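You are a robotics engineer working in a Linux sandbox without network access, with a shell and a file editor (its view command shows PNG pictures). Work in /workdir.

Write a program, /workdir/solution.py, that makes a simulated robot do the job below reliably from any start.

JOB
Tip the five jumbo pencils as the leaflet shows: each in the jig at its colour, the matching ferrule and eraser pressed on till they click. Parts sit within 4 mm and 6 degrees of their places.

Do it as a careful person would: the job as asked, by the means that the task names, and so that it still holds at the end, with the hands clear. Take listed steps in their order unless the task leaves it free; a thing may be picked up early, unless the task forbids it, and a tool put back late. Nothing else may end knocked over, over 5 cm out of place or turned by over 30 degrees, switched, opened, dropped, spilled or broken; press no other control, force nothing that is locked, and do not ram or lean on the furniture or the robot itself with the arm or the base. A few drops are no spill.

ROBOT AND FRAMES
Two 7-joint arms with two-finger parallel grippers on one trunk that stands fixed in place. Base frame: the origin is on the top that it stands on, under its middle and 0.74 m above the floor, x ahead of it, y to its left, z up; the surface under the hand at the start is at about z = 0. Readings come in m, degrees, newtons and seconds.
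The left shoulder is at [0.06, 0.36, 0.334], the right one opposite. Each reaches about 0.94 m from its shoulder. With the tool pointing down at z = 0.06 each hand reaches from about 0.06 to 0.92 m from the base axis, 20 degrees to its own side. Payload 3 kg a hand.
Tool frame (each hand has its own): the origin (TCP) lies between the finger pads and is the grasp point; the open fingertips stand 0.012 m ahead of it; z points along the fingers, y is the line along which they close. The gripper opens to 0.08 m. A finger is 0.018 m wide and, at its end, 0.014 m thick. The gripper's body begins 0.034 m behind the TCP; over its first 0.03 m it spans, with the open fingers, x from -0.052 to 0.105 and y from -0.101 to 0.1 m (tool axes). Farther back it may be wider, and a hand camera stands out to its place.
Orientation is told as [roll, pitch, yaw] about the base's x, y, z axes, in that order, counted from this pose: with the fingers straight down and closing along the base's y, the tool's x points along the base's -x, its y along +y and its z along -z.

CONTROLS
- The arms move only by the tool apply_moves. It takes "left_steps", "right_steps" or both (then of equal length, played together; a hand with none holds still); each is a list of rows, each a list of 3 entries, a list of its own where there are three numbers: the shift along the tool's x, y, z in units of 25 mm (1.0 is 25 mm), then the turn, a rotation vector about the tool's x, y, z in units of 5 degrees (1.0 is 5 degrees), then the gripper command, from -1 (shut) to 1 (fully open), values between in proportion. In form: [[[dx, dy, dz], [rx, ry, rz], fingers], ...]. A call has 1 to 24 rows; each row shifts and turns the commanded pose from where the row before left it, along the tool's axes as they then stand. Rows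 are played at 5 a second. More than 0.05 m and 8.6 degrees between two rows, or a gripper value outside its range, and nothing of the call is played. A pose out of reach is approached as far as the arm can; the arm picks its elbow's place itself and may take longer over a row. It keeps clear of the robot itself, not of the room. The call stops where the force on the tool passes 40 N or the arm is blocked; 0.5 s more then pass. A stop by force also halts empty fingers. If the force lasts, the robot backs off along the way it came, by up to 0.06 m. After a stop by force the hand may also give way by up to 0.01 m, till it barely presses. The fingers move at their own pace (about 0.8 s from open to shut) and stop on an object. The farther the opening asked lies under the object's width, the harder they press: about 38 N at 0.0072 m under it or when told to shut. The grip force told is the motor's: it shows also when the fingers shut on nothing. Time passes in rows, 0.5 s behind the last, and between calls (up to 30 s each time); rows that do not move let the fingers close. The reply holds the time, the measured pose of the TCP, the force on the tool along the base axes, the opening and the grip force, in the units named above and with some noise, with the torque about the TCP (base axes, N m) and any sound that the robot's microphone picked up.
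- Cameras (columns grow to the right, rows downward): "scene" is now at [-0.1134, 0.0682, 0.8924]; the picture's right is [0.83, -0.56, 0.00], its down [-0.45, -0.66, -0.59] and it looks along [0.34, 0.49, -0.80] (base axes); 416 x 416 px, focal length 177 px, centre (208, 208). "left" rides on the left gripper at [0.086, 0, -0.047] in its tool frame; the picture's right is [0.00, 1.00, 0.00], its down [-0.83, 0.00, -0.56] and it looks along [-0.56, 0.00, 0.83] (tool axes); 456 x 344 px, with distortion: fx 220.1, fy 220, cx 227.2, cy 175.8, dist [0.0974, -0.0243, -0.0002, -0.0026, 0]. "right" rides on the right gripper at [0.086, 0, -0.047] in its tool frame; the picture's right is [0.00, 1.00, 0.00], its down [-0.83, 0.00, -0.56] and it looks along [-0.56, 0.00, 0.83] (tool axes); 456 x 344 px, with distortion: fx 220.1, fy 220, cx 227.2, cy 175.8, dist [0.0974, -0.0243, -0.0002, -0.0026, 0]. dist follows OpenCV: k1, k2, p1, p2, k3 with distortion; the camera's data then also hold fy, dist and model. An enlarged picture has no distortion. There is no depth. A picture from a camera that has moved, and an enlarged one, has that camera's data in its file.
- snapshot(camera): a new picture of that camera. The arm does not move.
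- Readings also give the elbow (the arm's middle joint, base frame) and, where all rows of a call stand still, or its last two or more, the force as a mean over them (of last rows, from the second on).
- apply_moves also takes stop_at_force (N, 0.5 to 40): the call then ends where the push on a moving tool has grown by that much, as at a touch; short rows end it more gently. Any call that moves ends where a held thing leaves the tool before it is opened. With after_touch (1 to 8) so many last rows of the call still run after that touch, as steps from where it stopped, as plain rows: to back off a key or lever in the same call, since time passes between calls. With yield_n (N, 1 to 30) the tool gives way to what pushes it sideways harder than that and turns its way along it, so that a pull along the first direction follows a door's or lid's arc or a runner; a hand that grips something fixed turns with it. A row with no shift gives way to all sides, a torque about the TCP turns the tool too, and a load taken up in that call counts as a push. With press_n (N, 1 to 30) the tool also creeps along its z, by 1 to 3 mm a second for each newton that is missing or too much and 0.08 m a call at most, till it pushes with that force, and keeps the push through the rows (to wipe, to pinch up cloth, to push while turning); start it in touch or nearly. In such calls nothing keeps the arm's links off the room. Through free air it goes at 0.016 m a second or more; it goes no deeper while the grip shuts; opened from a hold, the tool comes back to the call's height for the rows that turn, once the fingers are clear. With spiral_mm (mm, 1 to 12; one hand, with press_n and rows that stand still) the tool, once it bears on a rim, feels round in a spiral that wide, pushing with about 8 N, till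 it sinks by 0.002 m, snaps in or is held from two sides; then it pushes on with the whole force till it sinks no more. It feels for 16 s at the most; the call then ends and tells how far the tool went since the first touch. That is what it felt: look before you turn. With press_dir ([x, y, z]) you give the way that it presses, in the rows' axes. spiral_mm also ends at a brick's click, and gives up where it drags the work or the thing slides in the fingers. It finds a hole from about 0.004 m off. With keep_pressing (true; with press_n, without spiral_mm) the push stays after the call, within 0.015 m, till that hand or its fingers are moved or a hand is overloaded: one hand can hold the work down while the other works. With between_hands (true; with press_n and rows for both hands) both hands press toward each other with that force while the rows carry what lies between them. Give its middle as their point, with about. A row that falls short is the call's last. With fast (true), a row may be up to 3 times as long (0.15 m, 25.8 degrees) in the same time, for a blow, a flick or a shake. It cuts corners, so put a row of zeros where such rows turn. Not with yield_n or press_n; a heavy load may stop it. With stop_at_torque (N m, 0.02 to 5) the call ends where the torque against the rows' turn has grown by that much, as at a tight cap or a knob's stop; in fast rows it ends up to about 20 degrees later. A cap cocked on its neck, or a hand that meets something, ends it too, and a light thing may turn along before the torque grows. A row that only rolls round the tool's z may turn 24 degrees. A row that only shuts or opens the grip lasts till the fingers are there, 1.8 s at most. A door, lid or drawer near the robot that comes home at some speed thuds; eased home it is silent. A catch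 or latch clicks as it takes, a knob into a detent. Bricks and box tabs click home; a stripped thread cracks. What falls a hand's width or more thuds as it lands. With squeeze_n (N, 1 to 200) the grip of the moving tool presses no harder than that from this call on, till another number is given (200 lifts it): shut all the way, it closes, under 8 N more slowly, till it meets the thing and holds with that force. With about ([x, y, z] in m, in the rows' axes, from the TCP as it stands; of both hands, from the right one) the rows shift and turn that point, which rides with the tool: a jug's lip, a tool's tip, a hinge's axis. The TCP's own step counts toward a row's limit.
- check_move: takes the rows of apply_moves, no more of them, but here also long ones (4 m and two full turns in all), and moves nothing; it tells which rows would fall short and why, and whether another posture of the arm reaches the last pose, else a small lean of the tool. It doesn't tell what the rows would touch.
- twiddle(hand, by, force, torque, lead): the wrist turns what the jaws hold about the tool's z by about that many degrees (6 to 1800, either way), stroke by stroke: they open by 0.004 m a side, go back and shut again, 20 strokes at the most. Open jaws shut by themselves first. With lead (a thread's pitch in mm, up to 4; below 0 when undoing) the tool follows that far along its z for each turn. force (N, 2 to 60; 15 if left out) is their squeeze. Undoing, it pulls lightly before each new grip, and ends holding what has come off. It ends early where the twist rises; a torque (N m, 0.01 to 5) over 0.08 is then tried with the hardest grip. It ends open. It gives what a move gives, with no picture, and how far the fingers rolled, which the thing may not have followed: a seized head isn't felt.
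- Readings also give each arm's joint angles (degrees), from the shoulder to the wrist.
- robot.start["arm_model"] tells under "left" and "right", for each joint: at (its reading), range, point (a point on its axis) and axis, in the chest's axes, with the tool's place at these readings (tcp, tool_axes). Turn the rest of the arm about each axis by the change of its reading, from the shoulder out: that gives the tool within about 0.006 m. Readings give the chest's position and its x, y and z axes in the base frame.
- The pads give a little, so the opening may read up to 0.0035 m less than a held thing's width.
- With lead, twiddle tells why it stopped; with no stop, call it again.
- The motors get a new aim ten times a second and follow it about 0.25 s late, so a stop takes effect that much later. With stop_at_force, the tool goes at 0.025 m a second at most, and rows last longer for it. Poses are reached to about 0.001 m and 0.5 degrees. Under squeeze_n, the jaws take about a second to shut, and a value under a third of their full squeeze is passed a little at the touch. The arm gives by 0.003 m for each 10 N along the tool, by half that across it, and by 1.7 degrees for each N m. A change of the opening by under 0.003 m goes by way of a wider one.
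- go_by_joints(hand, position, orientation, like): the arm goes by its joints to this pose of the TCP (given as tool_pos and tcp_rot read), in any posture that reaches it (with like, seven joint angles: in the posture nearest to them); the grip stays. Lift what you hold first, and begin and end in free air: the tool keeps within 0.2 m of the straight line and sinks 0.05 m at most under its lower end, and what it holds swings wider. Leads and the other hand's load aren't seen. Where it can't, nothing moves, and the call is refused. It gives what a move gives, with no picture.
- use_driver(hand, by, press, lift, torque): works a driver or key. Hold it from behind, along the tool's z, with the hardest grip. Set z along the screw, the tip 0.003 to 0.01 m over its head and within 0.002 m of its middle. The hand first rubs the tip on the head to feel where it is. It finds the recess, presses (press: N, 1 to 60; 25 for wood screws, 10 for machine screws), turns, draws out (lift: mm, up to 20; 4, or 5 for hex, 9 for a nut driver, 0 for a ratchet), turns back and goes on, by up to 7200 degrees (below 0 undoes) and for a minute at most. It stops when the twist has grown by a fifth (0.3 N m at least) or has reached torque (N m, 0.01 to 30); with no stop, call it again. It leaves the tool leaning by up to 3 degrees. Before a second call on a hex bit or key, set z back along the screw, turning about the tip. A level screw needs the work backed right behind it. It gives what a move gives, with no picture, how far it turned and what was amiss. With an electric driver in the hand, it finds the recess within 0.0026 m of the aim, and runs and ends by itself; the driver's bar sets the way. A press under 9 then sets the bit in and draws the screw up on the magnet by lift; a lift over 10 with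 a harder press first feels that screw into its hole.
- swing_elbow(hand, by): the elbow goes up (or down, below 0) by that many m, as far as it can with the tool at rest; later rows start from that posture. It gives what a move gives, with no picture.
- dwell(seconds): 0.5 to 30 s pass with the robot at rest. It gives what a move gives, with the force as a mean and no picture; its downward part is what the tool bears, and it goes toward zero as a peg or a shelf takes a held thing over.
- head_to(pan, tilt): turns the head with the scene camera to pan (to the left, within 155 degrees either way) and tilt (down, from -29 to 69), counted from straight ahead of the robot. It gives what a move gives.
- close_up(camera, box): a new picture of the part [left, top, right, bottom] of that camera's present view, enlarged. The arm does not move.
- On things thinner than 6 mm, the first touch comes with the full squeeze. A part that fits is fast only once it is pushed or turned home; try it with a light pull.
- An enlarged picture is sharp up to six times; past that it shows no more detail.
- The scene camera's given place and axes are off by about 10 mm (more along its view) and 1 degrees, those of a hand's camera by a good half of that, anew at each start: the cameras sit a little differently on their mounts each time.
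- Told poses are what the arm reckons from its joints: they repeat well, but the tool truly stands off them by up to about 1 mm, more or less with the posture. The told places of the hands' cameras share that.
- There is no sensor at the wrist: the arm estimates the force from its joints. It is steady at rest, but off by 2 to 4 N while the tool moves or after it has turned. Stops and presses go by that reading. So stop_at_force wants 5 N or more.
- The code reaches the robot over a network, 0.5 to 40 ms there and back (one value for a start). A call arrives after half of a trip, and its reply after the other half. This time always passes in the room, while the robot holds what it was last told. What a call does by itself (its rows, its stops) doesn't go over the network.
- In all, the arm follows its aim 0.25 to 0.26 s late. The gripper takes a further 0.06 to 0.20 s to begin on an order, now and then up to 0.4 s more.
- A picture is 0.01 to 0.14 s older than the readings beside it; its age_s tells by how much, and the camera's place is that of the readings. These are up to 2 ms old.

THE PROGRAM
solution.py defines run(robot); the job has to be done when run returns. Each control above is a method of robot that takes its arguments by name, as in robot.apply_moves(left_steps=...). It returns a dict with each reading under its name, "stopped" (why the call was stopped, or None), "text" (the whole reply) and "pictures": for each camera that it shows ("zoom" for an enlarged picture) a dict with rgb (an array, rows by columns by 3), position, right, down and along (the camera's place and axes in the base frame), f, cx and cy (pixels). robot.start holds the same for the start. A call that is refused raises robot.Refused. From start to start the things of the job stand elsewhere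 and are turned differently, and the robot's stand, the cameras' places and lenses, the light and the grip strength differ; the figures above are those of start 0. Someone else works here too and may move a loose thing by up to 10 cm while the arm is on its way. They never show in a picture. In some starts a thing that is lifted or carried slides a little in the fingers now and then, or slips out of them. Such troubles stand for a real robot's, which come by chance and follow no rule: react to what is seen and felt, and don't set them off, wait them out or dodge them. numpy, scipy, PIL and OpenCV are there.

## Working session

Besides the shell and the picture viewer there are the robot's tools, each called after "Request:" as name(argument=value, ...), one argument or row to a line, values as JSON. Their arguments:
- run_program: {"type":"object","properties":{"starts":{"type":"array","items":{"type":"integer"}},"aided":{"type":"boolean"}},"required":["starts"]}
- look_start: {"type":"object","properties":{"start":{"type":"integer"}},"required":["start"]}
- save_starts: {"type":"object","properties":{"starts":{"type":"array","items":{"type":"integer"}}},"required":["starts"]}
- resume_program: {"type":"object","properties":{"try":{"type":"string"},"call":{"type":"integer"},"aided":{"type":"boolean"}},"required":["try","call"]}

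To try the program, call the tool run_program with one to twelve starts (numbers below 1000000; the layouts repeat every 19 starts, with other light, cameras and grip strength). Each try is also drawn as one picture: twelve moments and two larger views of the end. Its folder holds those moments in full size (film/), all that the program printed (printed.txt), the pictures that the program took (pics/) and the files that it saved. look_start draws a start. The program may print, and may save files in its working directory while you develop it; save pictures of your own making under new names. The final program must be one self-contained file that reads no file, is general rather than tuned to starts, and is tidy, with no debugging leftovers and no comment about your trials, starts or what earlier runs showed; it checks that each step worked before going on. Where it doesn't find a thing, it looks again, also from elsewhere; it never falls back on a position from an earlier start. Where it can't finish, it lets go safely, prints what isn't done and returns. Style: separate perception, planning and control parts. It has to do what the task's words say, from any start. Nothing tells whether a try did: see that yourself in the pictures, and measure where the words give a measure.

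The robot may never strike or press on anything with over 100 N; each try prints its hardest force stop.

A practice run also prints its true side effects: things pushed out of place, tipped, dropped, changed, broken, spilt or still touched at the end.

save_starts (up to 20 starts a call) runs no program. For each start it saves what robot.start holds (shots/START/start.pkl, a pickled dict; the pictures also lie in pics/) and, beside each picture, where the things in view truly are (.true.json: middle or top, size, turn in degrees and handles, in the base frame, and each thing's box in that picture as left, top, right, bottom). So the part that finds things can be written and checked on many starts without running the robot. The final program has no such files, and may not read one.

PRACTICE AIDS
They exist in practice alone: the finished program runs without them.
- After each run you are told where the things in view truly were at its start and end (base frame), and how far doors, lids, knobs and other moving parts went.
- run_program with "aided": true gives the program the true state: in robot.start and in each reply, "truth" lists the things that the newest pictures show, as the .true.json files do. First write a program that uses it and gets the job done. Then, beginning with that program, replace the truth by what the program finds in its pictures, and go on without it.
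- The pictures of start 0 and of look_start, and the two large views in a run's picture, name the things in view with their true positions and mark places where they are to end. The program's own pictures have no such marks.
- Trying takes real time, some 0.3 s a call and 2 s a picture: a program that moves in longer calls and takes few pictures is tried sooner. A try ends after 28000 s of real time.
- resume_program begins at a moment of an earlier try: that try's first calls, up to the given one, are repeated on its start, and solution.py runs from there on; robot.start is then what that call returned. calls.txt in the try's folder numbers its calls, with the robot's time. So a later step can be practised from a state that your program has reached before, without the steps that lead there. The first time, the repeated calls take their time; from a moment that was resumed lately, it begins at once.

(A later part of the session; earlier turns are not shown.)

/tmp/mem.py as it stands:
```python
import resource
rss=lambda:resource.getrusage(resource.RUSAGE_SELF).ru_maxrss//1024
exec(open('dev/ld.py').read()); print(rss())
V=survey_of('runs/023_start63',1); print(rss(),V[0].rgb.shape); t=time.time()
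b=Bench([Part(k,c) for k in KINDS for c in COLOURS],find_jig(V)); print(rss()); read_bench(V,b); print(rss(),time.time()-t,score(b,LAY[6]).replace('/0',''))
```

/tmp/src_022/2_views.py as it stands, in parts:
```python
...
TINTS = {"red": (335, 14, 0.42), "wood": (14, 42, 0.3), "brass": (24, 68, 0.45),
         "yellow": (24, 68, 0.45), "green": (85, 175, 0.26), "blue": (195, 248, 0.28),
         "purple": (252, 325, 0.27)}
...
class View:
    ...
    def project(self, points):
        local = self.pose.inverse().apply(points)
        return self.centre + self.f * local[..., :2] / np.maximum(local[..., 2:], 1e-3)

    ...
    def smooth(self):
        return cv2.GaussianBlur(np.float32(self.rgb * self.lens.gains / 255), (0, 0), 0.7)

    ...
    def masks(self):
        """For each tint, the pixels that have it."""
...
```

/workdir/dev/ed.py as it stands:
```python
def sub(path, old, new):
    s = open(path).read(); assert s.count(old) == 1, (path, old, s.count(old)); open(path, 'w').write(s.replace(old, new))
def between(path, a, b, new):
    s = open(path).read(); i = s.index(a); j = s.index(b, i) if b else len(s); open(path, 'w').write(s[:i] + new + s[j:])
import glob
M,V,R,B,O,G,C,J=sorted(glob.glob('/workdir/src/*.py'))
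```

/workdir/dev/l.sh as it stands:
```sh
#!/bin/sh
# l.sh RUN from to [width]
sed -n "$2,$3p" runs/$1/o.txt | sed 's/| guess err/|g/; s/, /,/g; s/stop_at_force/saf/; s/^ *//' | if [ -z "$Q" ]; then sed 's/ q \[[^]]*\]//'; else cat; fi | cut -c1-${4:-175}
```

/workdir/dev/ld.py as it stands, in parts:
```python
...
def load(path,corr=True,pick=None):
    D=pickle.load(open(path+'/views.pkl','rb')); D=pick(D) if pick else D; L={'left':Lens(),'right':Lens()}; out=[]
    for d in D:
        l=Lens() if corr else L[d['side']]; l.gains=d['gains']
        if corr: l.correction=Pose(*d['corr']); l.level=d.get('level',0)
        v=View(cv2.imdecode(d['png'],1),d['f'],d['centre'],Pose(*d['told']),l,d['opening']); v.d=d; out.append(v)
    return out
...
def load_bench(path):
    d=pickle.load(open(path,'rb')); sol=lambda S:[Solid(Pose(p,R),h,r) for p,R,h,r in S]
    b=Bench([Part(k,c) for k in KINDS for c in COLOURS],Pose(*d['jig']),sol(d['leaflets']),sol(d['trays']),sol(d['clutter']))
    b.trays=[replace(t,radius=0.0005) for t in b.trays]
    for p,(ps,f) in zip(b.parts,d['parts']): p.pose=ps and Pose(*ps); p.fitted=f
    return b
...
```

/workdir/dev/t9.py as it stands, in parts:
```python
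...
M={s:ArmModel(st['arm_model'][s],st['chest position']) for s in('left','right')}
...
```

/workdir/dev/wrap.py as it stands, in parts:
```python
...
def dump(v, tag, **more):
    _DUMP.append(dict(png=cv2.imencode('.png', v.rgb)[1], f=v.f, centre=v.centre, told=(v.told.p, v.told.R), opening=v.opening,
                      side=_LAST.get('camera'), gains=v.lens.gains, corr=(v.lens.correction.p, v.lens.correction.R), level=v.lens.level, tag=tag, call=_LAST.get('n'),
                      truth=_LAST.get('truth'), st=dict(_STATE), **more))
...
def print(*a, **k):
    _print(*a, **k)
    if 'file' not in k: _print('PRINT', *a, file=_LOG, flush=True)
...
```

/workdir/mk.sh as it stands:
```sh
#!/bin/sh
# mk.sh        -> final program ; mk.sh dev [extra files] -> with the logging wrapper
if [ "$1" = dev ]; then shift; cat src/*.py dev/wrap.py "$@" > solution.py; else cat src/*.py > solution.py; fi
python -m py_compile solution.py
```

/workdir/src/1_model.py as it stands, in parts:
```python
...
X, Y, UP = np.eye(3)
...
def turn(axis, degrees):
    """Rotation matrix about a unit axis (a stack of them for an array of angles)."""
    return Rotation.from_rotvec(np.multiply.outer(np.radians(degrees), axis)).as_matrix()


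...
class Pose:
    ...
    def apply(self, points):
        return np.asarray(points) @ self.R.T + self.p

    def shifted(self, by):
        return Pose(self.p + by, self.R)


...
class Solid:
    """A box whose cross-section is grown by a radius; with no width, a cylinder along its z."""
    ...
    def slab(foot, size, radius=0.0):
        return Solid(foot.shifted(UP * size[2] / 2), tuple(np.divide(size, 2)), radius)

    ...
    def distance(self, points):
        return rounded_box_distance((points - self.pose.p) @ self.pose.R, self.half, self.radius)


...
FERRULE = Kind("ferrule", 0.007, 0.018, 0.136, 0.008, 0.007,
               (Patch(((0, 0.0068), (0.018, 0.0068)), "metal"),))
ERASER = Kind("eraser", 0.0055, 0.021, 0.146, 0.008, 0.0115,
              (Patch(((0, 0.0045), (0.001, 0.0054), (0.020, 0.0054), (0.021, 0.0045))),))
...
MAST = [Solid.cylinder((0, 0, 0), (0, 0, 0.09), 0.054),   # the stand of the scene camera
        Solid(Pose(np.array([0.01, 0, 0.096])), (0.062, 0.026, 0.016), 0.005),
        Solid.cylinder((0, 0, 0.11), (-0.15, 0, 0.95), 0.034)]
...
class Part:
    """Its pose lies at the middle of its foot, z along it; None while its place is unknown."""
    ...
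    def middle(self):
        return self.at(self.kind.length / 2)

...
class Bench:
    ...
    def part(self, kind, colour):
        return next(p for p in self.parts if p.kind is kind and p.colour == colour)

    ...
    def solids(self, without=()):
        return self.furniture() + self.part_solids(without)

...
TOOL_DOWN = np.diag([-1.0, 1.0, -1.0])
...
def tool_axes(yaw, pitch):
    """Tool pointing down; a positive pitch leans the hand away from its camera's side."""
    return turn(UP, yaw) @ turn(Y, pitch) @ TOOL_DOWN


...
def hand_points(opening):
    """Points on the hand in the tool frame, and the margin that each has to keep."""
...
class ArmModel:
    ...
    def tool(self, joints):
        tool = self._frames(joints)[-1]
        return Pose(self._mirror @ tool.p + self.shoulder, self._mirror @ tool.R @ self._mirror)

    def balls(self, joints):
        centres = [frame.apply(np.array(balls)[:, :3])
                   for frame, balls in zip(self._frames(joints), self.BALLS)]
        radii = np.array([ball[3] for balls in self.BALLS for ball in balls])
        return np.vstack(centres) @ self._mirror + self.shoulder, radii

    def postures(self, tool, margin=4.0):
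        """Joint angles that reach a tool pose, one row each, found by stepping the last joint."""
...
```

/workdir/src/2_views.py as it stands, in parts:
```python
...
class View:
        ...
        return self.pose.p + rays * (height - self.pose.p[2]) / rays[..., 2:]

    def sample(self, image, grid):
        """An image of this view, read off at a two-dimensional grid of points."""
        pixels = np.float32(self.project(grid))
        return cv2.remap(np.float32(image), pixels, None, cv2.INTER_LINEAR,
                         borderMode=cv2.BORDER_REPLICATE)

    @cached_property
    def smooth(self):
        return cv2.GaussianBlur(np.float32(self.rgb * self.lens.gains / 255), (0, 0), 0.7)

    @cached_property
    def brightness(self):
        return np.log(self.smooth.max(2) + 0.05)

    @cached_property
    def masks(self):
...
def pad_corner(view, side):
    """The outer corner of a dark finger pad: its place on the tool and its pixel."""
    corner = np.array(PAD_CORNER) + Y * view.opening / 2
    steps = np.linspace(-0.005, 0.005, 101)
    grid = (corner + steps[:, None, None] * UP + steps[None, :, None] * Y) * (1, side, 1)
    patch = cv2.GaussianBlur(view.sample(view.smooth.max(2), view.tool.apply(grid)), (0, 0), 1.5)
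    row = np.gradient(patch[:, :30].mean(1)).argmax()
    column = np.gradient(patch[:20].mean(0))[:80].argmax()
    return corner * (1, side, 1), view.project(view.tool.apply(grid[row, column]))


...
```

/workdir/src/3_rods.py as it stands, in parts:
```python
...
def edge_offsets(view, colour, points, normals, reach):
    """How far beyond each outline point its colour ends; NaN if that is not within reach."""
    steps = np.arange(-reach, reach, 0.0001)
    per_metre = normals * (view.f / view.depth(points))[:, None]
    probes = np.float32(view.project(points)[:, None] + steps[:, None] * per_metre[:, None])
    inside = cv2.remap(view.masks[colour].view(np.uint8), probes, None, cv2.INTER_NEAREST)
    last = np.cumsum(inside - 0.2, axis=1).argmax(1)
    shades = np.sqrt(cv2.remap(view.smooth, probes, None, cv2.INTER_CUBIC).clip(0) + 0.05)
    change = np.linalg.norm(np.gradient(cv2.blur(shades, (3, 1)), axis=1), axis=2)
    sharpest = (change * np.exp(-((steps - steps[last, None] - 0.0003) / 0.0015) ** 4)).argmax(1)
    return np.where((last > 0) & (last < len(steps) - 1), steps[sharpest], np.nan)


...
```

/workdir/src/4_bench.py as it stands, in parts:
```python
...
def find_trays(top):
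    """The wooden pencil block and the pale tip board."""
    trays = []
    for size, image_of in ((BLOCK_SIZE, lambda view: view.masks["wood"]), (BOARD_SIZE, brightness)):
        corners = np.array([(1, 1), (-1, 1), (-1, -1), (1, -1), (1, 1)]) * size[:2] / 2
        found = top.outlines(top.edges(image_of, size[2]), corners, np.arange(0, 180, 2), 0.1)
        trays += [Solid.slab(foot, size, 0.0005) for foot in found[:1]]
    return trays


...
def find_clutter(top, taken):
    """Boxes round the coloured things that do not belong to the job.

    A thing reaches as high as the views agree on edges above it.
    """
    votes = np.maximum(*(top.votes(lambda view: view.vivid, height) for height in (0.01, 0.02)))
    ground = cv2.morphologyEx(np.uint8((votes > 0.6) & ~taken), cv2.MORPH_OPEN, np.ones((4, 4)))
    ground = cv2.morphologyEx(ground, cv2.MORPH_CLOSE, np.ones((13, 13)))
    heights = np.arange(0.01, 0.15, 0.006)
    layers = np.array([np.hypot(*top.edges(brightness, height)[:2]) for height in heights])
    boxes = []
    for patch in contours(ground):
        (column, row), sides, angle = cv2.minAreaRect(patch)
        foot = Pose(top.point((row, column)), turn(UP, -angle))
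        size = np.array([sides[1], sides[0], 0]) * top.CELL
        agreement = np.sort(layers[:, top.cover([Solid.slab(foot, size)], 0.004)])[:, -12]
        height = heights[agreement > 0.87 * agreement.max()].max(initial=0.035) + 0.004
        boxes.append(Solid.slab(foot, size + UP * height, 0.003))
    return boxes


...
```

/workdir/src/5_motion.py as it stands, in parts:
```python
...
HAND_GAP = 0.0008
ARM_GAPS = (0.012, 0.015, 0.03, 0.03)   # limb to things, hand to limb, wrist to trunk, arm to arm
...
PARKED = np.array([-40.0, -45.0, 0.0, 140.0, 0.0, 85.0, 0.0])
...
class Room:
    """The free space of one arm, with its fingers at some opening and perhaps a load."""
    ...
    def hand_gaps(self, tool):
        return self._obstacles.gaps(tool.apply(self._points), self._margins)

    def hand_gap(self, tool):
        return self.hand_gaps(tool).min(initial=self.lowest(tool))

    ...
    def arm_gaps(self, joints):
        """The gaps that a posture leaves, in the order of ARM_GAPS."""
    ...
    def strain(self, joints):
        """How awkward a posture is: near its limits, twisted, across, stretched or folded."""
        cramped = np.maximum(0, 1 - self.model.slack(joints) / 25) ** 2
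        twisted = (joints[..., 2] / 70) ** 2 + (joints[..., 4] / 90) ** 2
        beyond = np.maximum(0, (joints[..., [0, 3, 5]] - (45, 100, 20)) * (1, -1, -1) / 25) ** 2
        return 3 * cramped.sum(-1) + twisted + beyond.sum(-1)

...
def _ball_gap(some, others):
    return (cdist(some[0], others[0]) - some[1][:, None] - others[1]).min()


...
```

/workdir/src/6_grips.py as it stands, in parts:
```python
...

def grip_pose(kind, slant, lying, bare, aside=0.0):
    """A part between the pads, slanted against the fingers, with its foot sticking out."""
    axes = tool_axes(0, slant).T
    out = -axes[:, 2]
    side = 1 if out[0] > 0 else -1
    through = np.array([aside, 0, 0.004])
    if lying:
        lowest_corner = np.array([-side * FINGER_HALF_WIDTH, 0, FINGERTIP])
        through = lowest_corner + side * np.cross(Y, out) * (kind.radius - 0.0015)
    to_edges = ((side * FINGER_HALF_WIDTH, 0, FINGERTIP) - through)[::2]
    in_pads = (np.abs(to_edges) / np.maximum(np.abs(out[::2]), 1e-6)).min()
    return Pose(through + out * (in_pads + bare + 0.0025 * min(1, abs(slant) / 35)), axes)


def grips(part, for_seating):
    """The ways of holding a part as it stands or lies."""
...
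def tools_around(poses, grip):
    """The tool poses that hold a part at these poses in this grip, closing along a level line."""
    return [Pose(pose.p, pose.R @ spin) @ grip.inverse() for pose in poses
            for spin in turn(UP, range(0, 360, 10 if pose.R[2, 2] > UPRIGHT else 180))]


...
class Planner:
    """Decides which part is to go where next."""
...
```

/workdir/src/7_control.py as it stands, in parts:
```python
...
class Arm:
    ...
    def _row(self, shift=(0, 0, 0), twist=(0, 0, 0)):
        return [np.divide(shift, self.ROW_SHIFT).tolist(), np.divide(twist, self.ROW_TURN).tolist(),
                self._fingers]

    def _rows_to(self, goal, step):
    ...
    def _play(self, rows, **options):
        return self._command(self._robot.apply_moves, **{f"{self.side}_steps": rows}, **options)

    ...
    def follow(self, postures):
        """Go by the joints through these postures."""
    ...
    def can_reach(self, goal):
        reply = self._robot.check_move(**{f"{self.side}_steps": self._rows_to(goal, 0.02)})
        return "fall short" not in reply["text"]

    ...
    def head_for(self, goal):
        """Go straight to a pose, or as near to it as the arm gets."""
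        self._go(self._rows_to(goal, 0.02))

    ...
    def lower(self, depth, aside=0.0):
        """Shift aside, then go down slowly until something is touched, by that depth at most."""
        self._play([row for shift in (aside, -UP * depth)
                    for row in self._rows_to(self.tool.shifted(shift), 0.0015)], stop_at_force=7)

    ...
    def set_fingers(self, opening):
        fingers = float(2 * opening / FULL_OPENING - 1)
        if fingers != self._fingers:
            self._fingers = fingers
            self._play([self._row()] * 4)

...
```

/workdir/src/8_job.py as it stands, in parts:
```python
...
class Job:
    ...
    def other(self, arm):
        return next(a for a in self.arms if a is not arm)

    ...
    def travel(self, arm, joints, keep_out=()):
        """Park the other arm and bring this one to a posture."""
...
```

```bash
cd /workdir && python - <<'EOF'
exec(open('dev/ed.py').read())
between(V,'    def sample(self, image, grid):','    @cached_property\n    def unhidden','''    def _smoothed(self, rgb):
        return cv2.GaussianBlur(rgb * np.float32(self.lens.gains / 255), (0, 0), 0.7)

    def sample(self, pixels):
        """The colours at a two-dimensional grid of pixels."""
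        left, top = np.clip(pixels.min((0, 1)).astype(int) - 6, 0, np.subtract(self.size, 1))
        right, bottom = np.maximum(pixels.max((0, 1)).astype(int) + 7, 1)
        return cv2.remap(self._smoothed(self.rgb[top:bottom, left:right]),
                         np.float32(pixels - (left, top)), None, cv2.INTER_CUBIC,
                         borderMode=cv2.BORDER_REPLICATE).clip(0)

    @cached_property
    def brightness(self):
        return np.float16(np.log(self._smoothed(self.rgb).max(2) + 0.05))

    @cached_property
    def tints(self):
        """For each pixel, a bit for each of the tints that it has."""
        hue, saturation, value = cv2.split(cv2.cvtColor(self._smoothed(self.rgb),
                                                        cv2.COLOR_RGB2HSV))
        golden = hue + 50 * saturation > 72
        bits = np.zeros(hue.shape, np.uint8)
        for bit, (name, (first, last, least)) in enumerate(TINTS.items()):
            mask = ((hue - first) % 360 < (last - first) % 360) & (saturation > least) \\
                & (saturation * value > 0.06 * least) \\
                & {"yellow": golden, "wood": ~golden}.get(name, True)
            mask = cv2.medianBlur(np.uint8(mask), 3)
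            bits |= cv2.morphologyEx(mask, cv2.MORPH_CLOSE, np.ones((5, 5))) << bit
        return bits

    def mask(self, tint):
        return self.tints & (1 << list(TINTS).index(tint)) > 0

''')
sub(V,'view.masks[colour]','view.mask(colour)')
sub(V,'view.sample(view.smooth.max(2), view.tool.apply(grid))','view.sample(view.project(view.tool.apply(grid))).max(2)')
sub(R,'cv2.remap(view.masks[colour].view(np.uint8), probes','cv2.remap(view.mask(colour).view(np.uint8), probes')
sub(R,'cv2.remap(view.smooth, probes, None, cv2.INTER_CUBIC).clip(0)','view.sample(probes)')
s=open(B).read().replace('view.masks[colour]','view.mask(colour)').replace('view.masks["wood"]','view.mask("wood")').replace('view.vivid','view.tints > 0'); open(B,'w').write(s)
sub(C,'''        self._play([row for shift in (aside, -UP * depth)
                    for row in self._rows_to(self.tool.shifted(shift), 0.0015)], stop_at_force=7)''','''        down = self._rows_to(self.tool.shifted(-UP * depth), 0.0015)
        self._play([self._row(aside @ self.tool.R)] + down, stop_at_force=7)''')
sub(C,'aside=0.0):','aside=(0, 0, 0)):')
EOF
python /tmp/mem.py;  dev/l.sh 024_start64 580 586 200; cat > /tmp/a.py <<'EOF'
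exec(open('dev/t9.py').read().split("if __name__")[0])
b=load_bench('runs/024_start74/bench1.pkl'); P=Planner(b,M)
for p in (b.part(ERASER,'yellow'),b.part(FERRULE,'blue')):
  print(p,p.middle.round(3))
  for side in M:
    room=P.room(side,b.solids([p])); o=[]
    for g in grips(p,True):
        for t in tools_around(p.poses,g):
            if room.hand_gap(t)<HAND_GAP: continue
            Q=M[side].postures(t,6)
            if len(Q):
                Q=Q[np.argsort(room.strain(Q))[:24:2]]; G=np.array([room.arm_gaps(q) for q in Q]); k=(G-ARM_GAPS).min(1).argmax(); o.append(((G[k]-ARM_GAPS).min(),G[k],Q[k],t))
    for d,g,q,t in sorted(o,key=lambda x:-x[0])[:4]: print(' ',side,g.round(3),q.round(),Rotation.from_matrix(t.R@TOOL_DOWN).as_euler('xyz',degrees=True).round(),room.strain(q).round(1))
EOF
python /tmp/a.py
```

```text
93
148 (1041, 1368, 3)
209
284 29.647468090057373 rp 2.4 yp 1.8 gp 2.4 bp 2.0 pp 1.9 rf 2.2 yf 2.6 gf 2.4 bf 2.3 pf 2.4 re 1.5 ye 2.1 ge 1.5 be 2.1 pe 1.7
edge off [-0.1,0.4,-0.1] was [-0.1,0.2,25.0]
MISS red ferrule [2.3,0.1,0.0] pitch 25
#716 ap l 902.6 [0.3098,0.4685,0.1647] [0.2,25.1,49.8] F [-0.2,0.1,0.3] 0.0127 {'saf': 7} stopped in row 10 (left hand): the force on the tool changed by as much as was asked; the commanded pose now l
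#717 ap l 919.7 [0.3089,0.4686,0.1643] [0.3,25.2,49.1] F [0.1,0.0,5.6] 0.0127 {'press_n': 8,'spiral_mm': 4}  ['the left tool went since the first touch: [-0.0006,0.0002,-0.0002]']
!! MISHAP in mount the red ferrule did not go home
#718 ap l 922.1 [0.3081,0.4682,0.1918] [0.3,25.2,49.6] F [0.5,-1.0,-0.2] 0.0127 {'saf': 20}  
#719 ap l 923.5 [0.3047,0.4683,0.212] [-0.3,24.8,50.2] F [0.6,-0.4,1.0] 0.0127   
yellow eraser [ 0.179 -0.373  0.01 ]
  left [0.047 0.057 0.501 0.015] [ 41.  80.  57.  68. -38.  58. -83.] [   0.  -25. -170.] 2.6
  left [0.061 0.057 0.479 0.002] [-141.  -83. -116.   71.  -63.   62.  -59.] [   0.  -12. -160.] 5.0
  left [0.06  0.052 0.484 0.   ] [-142.  -91. -105.   68.  -74.   71.  -68.] [   0.  -12. -170.] 6.0
  left [ 0.047  0.06   0.524 -0.015] [-127.  -68. -145.   70.   -9.   52.   85.] [ 0. 25. 10.] 6.0
  right [0.047 0.026 0.067 0.436] [  28.   34.  -34.  156. -148.  -23.  -47.] [   0.  -25. -170.] 7.7
  right [0.06  0.009 0.039 0.446] [ -0.  21.  13. 166. 146.  -7.  37.] [   0.  -12. -170.] 5.5
  right [0.028 0.008 0.052 0.535] [-74.  38.  52. 162. 133. -20. -95.] [  0.  25. -60.] 6.9
  right [0.047 0.004 0.058 0.536] [ 110.  -39. -127.  162.  131.  -23.  -98.] [  0.  25. -50.] 17.0
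blue ferrule [ 0.161 -0.285  0.009]
  left [0.078 0.071 0.394 0.035] [ 46.  51.  33. 109.  -3.  18. -71.] [   0.  -25. -140.] 0.2
  left [0.072 0.066 0.365 0.034] [ 23.  72.  57. 102. -54.  37. -50.] [   0.  -25. -150.] 1.0
  left [0.032 0.075 0.357 0.032] [ 88.  43.  -8. 110. 144.  32.  25.] [-0. 54. 80.] 5.6
  left [0.053 0.069 0.362 0.032] [ 48.  50.  30. 106.  62.  27.  49.] [-0. 48. 40.] 0.7
  right [0.071 0.035 0.075 0.354] [ 11.  35.  35. 156. 138. -26.  49.] [   0.  -25. -140.] 7.8
  right [0.078 0.034 0.074 0.302] [-121.  -35.  146.  156. -138.  -26.  -47.] [   0.  -25. -150.] 12.1
  right [0.037 0.032 0.096 0.277] [ 70.  19. -11. 167. -19.  48.  -2.] [-0. 54. 80.] 2.6
  right [0.053 0.032 0.086 0.395] [  9.  17.  23. 168. -16.  46.  10.] [-0. 48. 40.] 1.8
```

```bash
cd /workdir && cat > dev/e9.py <<'EOF'

def _real_run(robot):
    job = Job(robot); unknown = [Solid.slab(Pose(X), (3, 3, 0.28))]
    for arm in job.arms:
        arm.head_for(arm.tool.shifted(UP * (0.40 - arm.tool.p[2])))
        out = arm.tool.p - arm.model.shoulder
        bearing = np.clip(np.degrees(np.arctan2(out[1], out[0])), -30, 30)
        arm.head_for(Pose(arm.model.shoulder + turn(UP, bearing) @ (0.37, 0, 0.07), arm.tool.R))
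    L, Rr = job.arms; out = []
    for a in job.arms: a.set_fingers(0.026)
    job.travel(Rr, PARKED, unknown)
    def ask(arm, xy, tag):
        p = Part(ERASER, 'red', Pose(np.r_[xy, 0]))
        for s in (-25, -12, 0, 25, 38, 48, 54):
            for t in tools_around(p.poses, grip_pose(ERASER, s, False, ERASER.bare))[::2]:
                Q = arm.model.postures(t, 3); room = Room(arm.model, MAST, job.other(arm).model.balls(job.other(arm).joints), 0.026)
                if not len(Q) or max(room.arm_gaps(q)[1:].min() for q in Q[::3]) < -0.01: continue
                rows = arm._rows_to(t, 1)[:1]
                tw = Rotation.from_matrix(arm.tool.R.T @ t.R).as_rotvec()
                txt = robot._r.check_move(**{arm.side + '_steps': [arm._row((t.p - arm.tool.p) @ arm.tool.R, np.degrees(tw))]})['text']
                out.append((tag, arm.side, xy, s, (t.p, t.R), job.other(arm).joints, txt))
    for xy in ((0.179, -0.374), (0.161, -0.286)):
        for a in job.arms: ask(a, xy, 'parked')
    for q1 in (0, -90):
        Rr.follow([np.r_[q1, PARKED[1:]]]); ask(L, (0.179, -0.374), q1)
    pickle.dump(out, open('ask.pkl', 'wb'))
EOF
./mk.sh dev dev/e9.py
```

```text
(no output)
```

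Request:
run_program(
  starts=[74],
  aided=true,
)

```text
start 74: the program ran to its end; ended at 35 s after 179 calls; force stops 0; side effects: none; picture: runs/025_start74/film.png
truly, at the start (base frame, m): jumbo pencil middle [0.383, 0.213, 0.077], turned -96.0 degrees; jumbo pencil middle [0.258, 0.226, 0.077], turned -71.0 degrees; jumbo pencil middle [0.425, 0.208, 0.077], turned -46.0 degrees; jumbo pencil middle [0.299, 0.221, 0.077], turned -21.0 degrees; jumbo pencil middle [0.341, 0.217, 0.077], turned 4.0 degrees; leaflet middle [0.587, 0.077, 0.133], turned -92.0 degrees; jumbo pencil block middle [0.341, 0.217, 0.016], turned -96.0 degrees; rusty cutter middle [0.39, -0.42, 0.021], turned -90.0 degrees; tip board middle [0.305, -0.255, 0.006], turned -90.0 degrees; rusty cutter middle [0.39, -0.48, 0.021], turned -90.0 degrees; leaflet middle [0.609, -0.62, 0.133], turned -90.0 degrees
truly, at the end (base frame, m): jumbo pencil middle [0.383, 0.213, 0.077], turned -96.0 degrees; jumbo pencil middle [0.258, 0.226, 0.077], turned -71.0 degrees; jumbo pencil middle [0.425, 0.208, 0.077], turned -46.0 degrees; jumbo pencil middle [0.299, 0.221, 0.077], turned -21.0 degrees; jumbo pencil middle [0.341, 0.217, 0.077], turned 4.0 degrees
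```

```bash
cd /workdir; cat > /tmp/a.py <<'EOF'
exec(open('dev/t9.py').read().split("if __name__")[0])
import re
A=pickle.load(open('runs/025_start74/ask.pkl','rb')); print(len(A))
print(Counter(re.sub(r'-?\d+\.?\d*','#',a[-1])[:210] for a in A).most_common(6))
G={}
for tag,side,xy,s,t,oq,txt in A:
    t=Pose(*t); o=M['left' if side=='right' else 'right']; room=Room(M[side],MAST,o.balls(oq),0.026)
    Q=M[side].postures(t,3); g=np.array([room.arm_gaps(q)[1:] for q in Q]); g=g[(g-ARM_GAPS[1:]).min(1).argmax()]
    ok='another posture' in txt or 'fall short' not in txt
    G.setdefault((tag,side,xy),[]).append('%s%d/%d:%s'%('+' if ok else '-',round(Rotation.from_matrix(t.R@TOOL_DOWN).as_euler('xyz',degrees=True)[2]),s,round(g[2]*1000) if side=='left' else '%d,%d'%tuple(g[:2]*1000)))
for k,v in G.items(): print(k,'OK',' '.join(x[1:] for x in v if x[0]=='+'),'\n   NO',' '.join(x[1:] for x in v if x[0]=='-'))
EOF
python /tmp/a.py
```

```text
163
[("left hand would fall short: row # (row #: the arm would meet the robot's body; short by # m and # degrees; no clear posture reaches the last pose from here; it does with the tool turned by [#, #, #] degrees abo", 37), ("right hand would fall short: row # (row #: the arm would meet the robot's body; short by # m and # degrees; no clear posture reaches the last pose from here; it does with the tool turned by [#, #, #] degrees ab", 30), ("right hand would fall short: row # (row #: the arm would meet the robot's body; short by # m and # degrees; no clear posture reaches the last pose from here)", 22), ("left hand would fall short: row # (row #: the arm would meet the robot's body; short by # m and # degrees; no clear posture reaches the last pose from here)", 20), ('every row is in reach', 13), ('left hand would fall short: row # (row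 #: the arm would meet the other arm; short by # m and # degrees; no clear posture reaches the last pose from here; it does with the tool turned by [#, #, #] degrees about ', 11)]
('parked', 'left', (0.179, -0.374)) OK 20/54:30 40/54:26 
   NO 180/-25:16 -160/-25:24 -140/-25:15 180/-12:-9 -160/-12:1 20/25:-9 40/25:3 0/38:8 20/38:10 40/38:19 60/38:-3 20/48:25 40/48:25 60/48:5 60/54:11
('parked', 'right', (0.179, -0.374)) OK 0/54:37,116 20/54:30,86 -40/54:28,60 -20/54:34,79 
   NO 120/-25:6,52 140/-25:23,62 160/-25:26,67 180/-25:28,68 -160/-25:24,64 -140/-25:14,55 140/-12:-4,35 160/-12:9,38 180/-12:11,38 -160/-12:1,36 20/25:-9,57 40/25:9,27 -60/25:7,52 -40/25:-6,62 0/38:8,13 20/38:9,4 60/38:-3,62 -60/38:19,73 -40/38:10,4 -20/38:5,10 0/48:26,48 20/48:24,89 40/48:25,39 60/48:5,6 -80/48:-5,0 -60/48:23,24 -40/48:25,40 -20/48:24,41 40/54:25,89 60/54:10,40 -80/54:0,24 -60/54:23,42
('parked', 'left', (0.161, -0.286)) OK 0/54:33 20/54:39 40/54:43 60/54:37 80/54:32 
   NO 160/-25:6 180/-25:29 -160/-25:31 -140/-25:34 -120/-25:30 -100/-25:23 -80/-25:-7 180/-12:-4 -160/-12:14 -140/-12:17 -120/-12:9 0/25:1 60/25:-7 80/25:11 100/25:-7 -20/25:6 0/38:16 20/38:11 40/38:14 60/38:14 80/38:22 100/38:5 -20/38:17 0/48:31 20/48:30 40/48:32 60/48:30 80/48:31 100/48:13 -20/48:26 100/54:16 -20/54:29
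('parked', 'right', (0.161, -0.286)) OK 0/54:33,79 20/54:39,102 40/54:43,122 60/54:36,117 80/54:31,53 
   NO 160/-25:5,33 180/-25:29,66 -160/-25:31,72 -140/-25:34,73 -120/-25:30,70 -100/-25:22,62 -80/-25:-6,50 180/-12:-3,39 -160/-12:14,43 -140/-12:17,44 -120/-12:9,40 0/25:1,66 60/25:-6,70 80/25:11,62 100/25:-6,50 -20/25:5,33 0/38:16,5 20/38:10,11 40/38:14,17 60/38:13,10 80/38:22,-3 100/38:4,69 -20/38:17,76 0/48:30,75 20/48:29,87 40/48:32,48 60/48:29,86 80/48:31,61 100/48:13,12 -40/48:-8,0 -20/48:26,29 100/54:15,33 -40/54:-2,16 -20/54:28,67
(0, 'left', (0.179, -0.374)) OK 20/54:30 40/54:26 
   NO 180/-25:28 -160/-25:24 -140/-25:15 180/-12:6 -160/-12:2 20/25:-9 40/25:10 0/38:8 20/38:10 40/38:19 60/38:-3 20/48:25 40/48:25 60/48:5 60/54:11
(-90, 'left', (0.179, -0.374)) OK 20/54:30 40/54:26 
   NO 180/-25:18 -160/-25:24 -140/-25:15 180/-12:0 -160/-12:2 20/25:-9 40/25:10 0/38:8 20/38:10 40/38:19 60/38:-3 20/48:25 40/48:25 60/48:5 60/54:11
```

```bash
cd /workdir && python - <<'EOF'
s=open('dev/e9.py').read()
s=s[:s.index('    def ask(')]+'''    rng = np.random.default_rng(); t0 = time.time()
    while len(out) < 420:
        arm = job.arms[rng.integers(2)]; room = Room(arm.model, MAST, job.other(arm).model.balls(PARKED), 0.026)
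        c = [(0.06, -0.36), (0.06, -0.36), (0.06, 0.36), (0, 0)][rng.integers(4)]
        p = np.r_[c, 0] + turn(UP, rng.uniform(-110, 110)) @ X * rng.uniform(0.07, 0.22) + UP * (0.02 if rng.random() < 0.6 else rng.uniform(0.02, 0.22))
        t = Pose(p, tool_axes(rng.uniform(-180, 180), rng.uniform(-27, 56)))
        W = t.apply(room._points); g = room.hand_gap(t) if c == (0, 0) and p[2] > 0.03 else min(room.hand_gaps(t).min(initial=1), 0.1)
        gb = min(_ball_gap((W, room._margins), tuple(x[:5] for x in a.model.balls(PARKED))) for a in job.arms)
        if not (-0.005 < g < 0.03 and gb > 0.06 or 0.01 < gb < 0.06 and g > 0.03): continue
        Q = arm.model.postures(t, 6)
        if not len(Q) or not any((room.arm_gaps(q) > (0.02, 0.008, 0.05, 0.008)).all() for q in Q[::4]): continue
        tw = Rotation.from_matrix(arm.tool.R.T @ t.R).as_rotvec()
        txt = robot._r.check_move(**{arm.side + '_steps': [arm._row((t.p - arm.tool.p) @ arm.tool.R, np.degrees(tw))]})['text']
        out.append(('parked', arm.side, c, 0, (t.p, t.R), job.other(arm).joints, txt))
    pickle.dump(out, open('ask.pkl', 'wb'))
'''
open('dev/e10.py','w').write(s)
EOF
./mk.sh dev dev/e10.py
```

```text
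(no output)
```

Request:
run_program(
  starts=[3,14,16],
  aided=true,
)

```text
start 3: the program ran to its end; ended at 34 s after 431 calls; force stops 0; side effects: none; picture: runs/026_start3/film.png
truly, at the start (base frame, m): jumbo pencil middle [0.351, 0.281, 0.077], turned -89.0 degrees; jumbo pencil middle [0.225, 0.278, 0.077], turned -64.0 degrees; jumbo pencil middle [0.393, 0.282, 0.077], turned -39.0 degrees; jumbo pencil middle [0.267, 0.279, 0.077], turned -14.0 degrees; jumbo pencil middle [0.309, 0.28, 0.077], turned 11.0 degrees; ferrule middle [0.593, -0.122, 0.009], turned 50.0 degrees; leaflet middle [0.569, 0.16, 0.133], turned -97.0 degrees; jumbo pencil block middle [0.309, 0.28, 0.016], turned -89.0 degrees; leaflet middle [0.609, -0.52, 0.133], turned -90.0 degrees
truly, at the end (base frame, m): jumbo pencil middle [0.351, 0.281, 0.077], turned -89.0 degrees; jumbo pencil middle [0.225, 0.278, 0.077], turned -64.0 degrees; jumbo pencil middle [0.393, 0.282, 0.077], turned -39.0 degrees; jumbo pencil middle [0.267, 0.279, 0.077], turned -14.0 degrees; jumbo pencil middle [0.309, 0.28, 0.077], turned 11.0 degrees; bell housing middle [0.4, -0.67, 0.034], turned -90.0 degrees

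start 14: the program ran to its end; ended at 25 s after 431 calls; force stops 0; side effects: none; picture: runs/026_start14/film.png
truly, at the start (base frame, m): jumbo pencil middle [0.293, 0.227, 0.077], turned -84.0 degrees; jumbo pencil middle [0.168, 0.214, 0.077], turned -59.0 degrees; jumbo pencil middle [0.335, 0.231, 0.077], turned -34.0 degrees; jumbo pencil middle [0.21, 0.218, 0.077], turned -9.0 degrees; jumbo pencil middle [0.251, 0.222, 0.077], turned 16.0 degrees; leaflet middle [0.532, 0.103, 0.133], turned -89.0 degrees; rusty cutter middle [0.39, -0.42, 0.021], turned -90.0 degrees; rusty cutter middle [0.39, -0.48, 0.021], turned -90.0 degrees; leaflet middle [0.609, -0.62, 0.133], turned -90.0 degrees; tip board middle [0.319, -0.27, 0.006], turned -87.0 degrees
truly, at the end (base frame, m): jumbo pencil middle [0.293, 0.227, 0.077], turned -84.0 degrees; jumbo pencil middle [0.168, 0.214, 0.077], turned -59.0 degrees; jumbo pencil middle [0.335, 0.231, 0.077], turned -34.0 degrees; jumbo pencil middle [0.21, 0.218, 0.077], turned -9.0 degrees; jumbo pencil middle [0.251, 0.222, 0.077], turned 16.0 degrees; eraser plug middle [0.339, -0.369, 0.011], turned -98.0 degrees; new cutter middle [0.27, -0.48, 0.033], turned -90.0 degrees; new cutter middle [0.27, -0.42, 0.033], turned -90.0 degrees

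start 16: the program ran to its end; ended at 35 s after 430 calls; force stops 0; side effects: none; picture: runs/026_start16/film.png
truly, at the start (base frame, m): jumbo pencil middle [0.243, 0.228, 0.077], turned -78.0 degrees; jumbo pencil middle [0.284, 0.236, 0.077], turned -28.0 degrees; jumbo pencil middle [0.161, 0.21, 0.077], turned -3.0 degrees; jumbo pencil middle [0.202, 0.219, 0.077], turned 22.0 degrees; eraser plug middle [0.376, -0.076, 0.011], turned -121.0 degrees; ferrule middle [0.424, -0.049, 0.009], turned -106.0 degrees; eraser plug middle [0.438, -0.364, 0.011], turned -46.0 degrees; leaflet middle [0.596, -0.036, 0.133], turned -86.0 degrees; tip board middle [0.305, -0.255, 0.006], turned -90.0 degrees; rusty cutter middle [0.39, -0.42, 0.021], turned -90.0 degrees; rusty cutter middle [0.39, -0.48, 0.021], turned -90.0 degrees; cutter board middle [0.27, -0.45, 0.012], turned -90.0 degrees
truly, at the end (base frame, m): jumbo pencil middle [0.243, 0.228, 0.077], turned -78.0 degrees; jumbo pencil middle [0.284, 0.236, 0.077], turned -28.0 degrees; jumbo pencil middle [0.161, 0.21, 0.077], turned -3.0 degrees; jumbo pencil middle [0.202, 0.219, 0.077], turned 22.0 degrees; eraser plug middle [0.438, -0.364, 0.011], turned -46.0 degrees; new cutter middle [0.27, -0.48, 0.033], turned -90.0 degrees; new cutter middle [0.27, -0.42, 0.033], turned -90.0 degrees
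```

```bash
cd /workdir; cat > dev/t22.py <<'EOF'
exec(open('dev/t9.py').read().split("if __name__")[0])
import re
A=[a for f in glob.glob('runs/02[56]*/ask.pkl') for a in pickle.load(open(f,'rb')) if a[0]=='parked']
OK=np.array(['another posture' in a[-1] or 'fall short' not in a[-1] for a in A]); T=[Pose(*a[4]) for a in A]
pts,mg=hand_points(0.026); nf=(mg==0).sum(); W=np.array([t.apply(pts) for t in T]); 
mast=np.array([abs(t.p[1])<0.13 for t in T]); own=np.array([(a[1]=='left')==(t.p[1]>0) for a,t in zip(A,T)])
EOF
cat > /tmp/a.py <<'EOF'
exec(open('dev/t22.py').read())
def hist(g,sel,name):
    print(name,' '.join('%d:%d/%d'%(k,OK[s].sum(),s.sum()) for k in range(-5,75,5) if (s:=sel&(g*1000>=k)&(g*1000<k+5)).any()))
c,r=M['left'].balls(PARKED); Wm=W.copy(); Wm[...,1]=np.abs(Wm[...,1])
D=np.min([np.linalg.norm(Wm-c[k],axis=2)-r[k] for k in range(5)],axis=0)-mg
for n,s in(('own',own&~mast),('other',~own&~mast)): hist(D.min(1),s,n+' all'); hist(D[:,nf:].min(1),s,n+' body')
D=np.min([m.distance(W) for m in MAST],axis=0)-mg; hist(D.min(1),mast,'mast all')
EOF
python /tmp/a.py
```

```text
own all -5:0/3 0:0/6 5:0/11 10:17/58 15:21/70 20:22/62 25:42/71 30:63/75 35:52/53 40:55/55 45:43/43 50:40/40 55:27/27 60:4/4 65:1/1 70:2/2
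own body -5:0/3 0:0/6 5:0/11 10:17/58 15:21/70 20:22/60 25:38/67 30:63/75 35:54/57 40:57/57 45:43/43 50:40/40 55:26/26 60:5/5 65:1/1 70:2/2
other all -5:0/2 0:0/5 5:0/9 10:5/52 15:7/31 20:11/48 25:18/40 30:29/38 35:43/44 40:28/30 45:23/24 50:19/20 55:19/21 60:8/9 65:6/6 70:5/5
other body -5:0/2 0:0/5 5:0/9 10:5/52 15:7/31 20:10/46 25:16/38 30:30/40 35:45/46 40:28/30 45:22/23 50:20/21 55:19/21 60:7/7 65:6/6 70:6/7
mast all -5:46/46 0:61/61 5:56/56 10:35/35 15:47/47 20:55/55 25:37/37 30:2/2 35:6/6 40:4/4 45:2/2 50:2/2 55:3/3 60:3/3 65:1/2 70:1/1
```

```bash
cd /workdir && cat > /tmp/a.py <<'EOF'
exec(open('dev/t22.py').read())
from scipy.optimize import minimize
c,r=M['left'].balls(PARKED); Wm=W.copy(); Wm[...,1]=np.abs(Wm[...,1])
D0=(np.min([np.linalg.norm(Wm-c[k],axis=2)-r[k] for k in range(5)],axis=0)-mg).min(1)
sel=~mast&~(~OK&(D0>0.04)); L=(Wm-[0.06,0.36,0])[sel]; ok=OK[sel]
grp=np.where(mg==0,0,np.where(pts[:,0]>0.0301,2,np.where(pts[:,0]<-0.0299,3,np.where(pts[:,2]>-0.07,1,4))))
def gap(v):
    a=np.linalg.norm(np.maximum(np.abs(L-[v[0]-0.15,0,0])-[0.15,v[1],v[2]],0),axis=2)-v[3]
    b=np.hypot(L[...,0],L[...,1])-v[4]
    return (np.minimum(a,b)-np.r_[v[5],0,v[6:9]][grp]).min(1)
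def loss(v,mask): g=gap(v*mask/1000); return np.logaddexp(0,-np.clip(g*np.where(ok,1,-1)/0.0015,-6,30)).sum()
for mask in (np.r_[np.ones(5),np.zeros(4)],np.ones(9)):
    r=minimize(loss,[40,50,50,50,75,0,0,0,0],args=(mask,),method='BFGS',options=dict(eps=0.2,maxiter=50)); v=r.x*mask/1000; g=gap(v)
    print((v*1000).round(1),'wrong',((g>0)!=ok).sum(),'of',len(ok),'false ok',np.sort(g[~ok])[-8:].round(3),'false no',np.sort(g[ok])[:8].round(3))
EOF
timeout 550 python /tmp/a.py
```

```text
[ 18.4  13.7 103.2  76.5  77.3   0.    0.    0.    0. ] wrong 105 of 1019 false ok [0.007 0.008 0.008 0.009 0.012 0.015 0.023 0.024] false no [-0.018 -0.015 -0.012 -0.011 -0.011 -0.01  -0.01  -0.009]
[ 45.   43.4 104.1  39.4  97.6   8.4  -2.  -19.2 -27.4] wrong 105 of 1019 false ok [0.006 0.007 0.008 0.009 0.011 0.012 0.013 0.018] false no [-0.023 -0.014 -0.014 -0.013 -0.012 -0.012 -0.011 -0.011]
```

```bash
cd /workdir && cat > /tmp/a.py <<'EOF'
exec(open('dev/t22.py').read())
from scipy.optimize import minimize
c,r=M['left'].balls(PARKED); Wm=W.copy(); Wm[...,1]=np.abs(Wm[...,1])
D0=(np.min([np.linalg.norm(Wm-c[k],axis=2)-r[k] for k in range(5)],axis=0)-mg).min(1)
sel=~mast&~(~OK&(D0>0.04)); ok=OK[sel]; Pp=np.array([t.p for t in T])[sel]; Rr=np.array([t.R for t in T])[sel]
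def gap(v,full=False):
    S=np.array([(0,v[5],-v[6],v[7]),(0,-v[5],-v[6],v[7]),(0,v[5]/2,-v[6],v[7]),(0,-v[5]/2,-v[6],v[7]),(0,0,-v[6],v[7]),(v[15],0,-v[8],v[9]),(v[10],0,-v[11],v[12]),(0,0,-v[13],v[14])])
    L=Pp[:,None]+np.einsum('nij,kj->nki',Rr,S[:,:3]); L[...,1]=np.abs(L[...,1]); L=L-[0.06,0.36,0]
    a=np.linalg.norm(np.maximum(np.abs(L-[v[0]-0.15,0,0])-[0.15,v[1],v[2]],0),axis=2)-v[3]
    b=np.hypot(L[...,0],L[...,1])-v[4]; g=np.minimum(a,b)-S[:,3]
    return g if full else g.min(1)
def loss(v,s): g=gap(v/1000); return np.logaddexp(0,-np.clip(g*np.where(ok,1,-1)/s,-6,30)).sum()+(v[4]-65)**2*0.1
rng=np.random.default_rng(0)
for i in range(5):
    v=np.array([10,10,100,65,65,65,70,45,80,50,90,50,30,10,15,-10.])+rng.normal(0,8,16)*(i>0)
    for s in(0.003,0.001): r=minimize(loss,v,args=(s,),method='BFGS',options=dict(eps=0.05,maxiter=150)); v=r.x
    g=gap(v/1000); print(v.round().astype(int).tolist(),'wrong',((g>0)!=ok).sum(),np.sort(g[~ok])[-4:].round(3),np.sort(g[ok])[:4].round(3),np.bincount(gap(v/1000,True).argmin(1)[~ok]))
EOF
timeout 550 python /tmp/a.py
```

```text
[44, 65, 96, -10, 65, 81, 55, 60, 56, 82, 83, 67, 60, 10, 15, -8] wrong 75 [0.005 0.009 0.01  0.015] [-0.028 -0.011 -0.01  -0.009] [ 99  93   0   0   0  50 124]
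[12, 10, 128, 61, 65, 80, 55, 51, 60, 69, 83, 69, 51, 12, 7, -13] wrong 77 [0.013 0.014 0.015 0.015] [-0.018 -0.018 -0.009 -0.008] [101  94   0   0   0  50 121]
[10, 9, 126, 73, 65, 81, 55, 40, 61, 68, 84, 68, 40, 1, 38, -3] wrong 72 [0.011 0.012 0.021 0.024] [-0.018 -0.011 -0.01  -0.008] [ 99  93   0   0   0  52 112  10]
[12, 10, 125, 71, 65, 80, 56, 42, 60, 60, 84, 69, 41, 3, 40, -12] wrong 75 [0.012 0.013 0.023 0.023] [-0.015 -0.01  -0.009 -0.007] [ 99  92   0   0   0  52 113  10]
[13, 11, 128, 71, 65, 55, 63, 62, 88, 45, 83, 70, 41, 17, 15, 6] wrong 102 [0.017 0.02  0.023 0.024] [-0.016 -0.014 -0.014 -0.013] [121 114  13   9   5   0 104]
```

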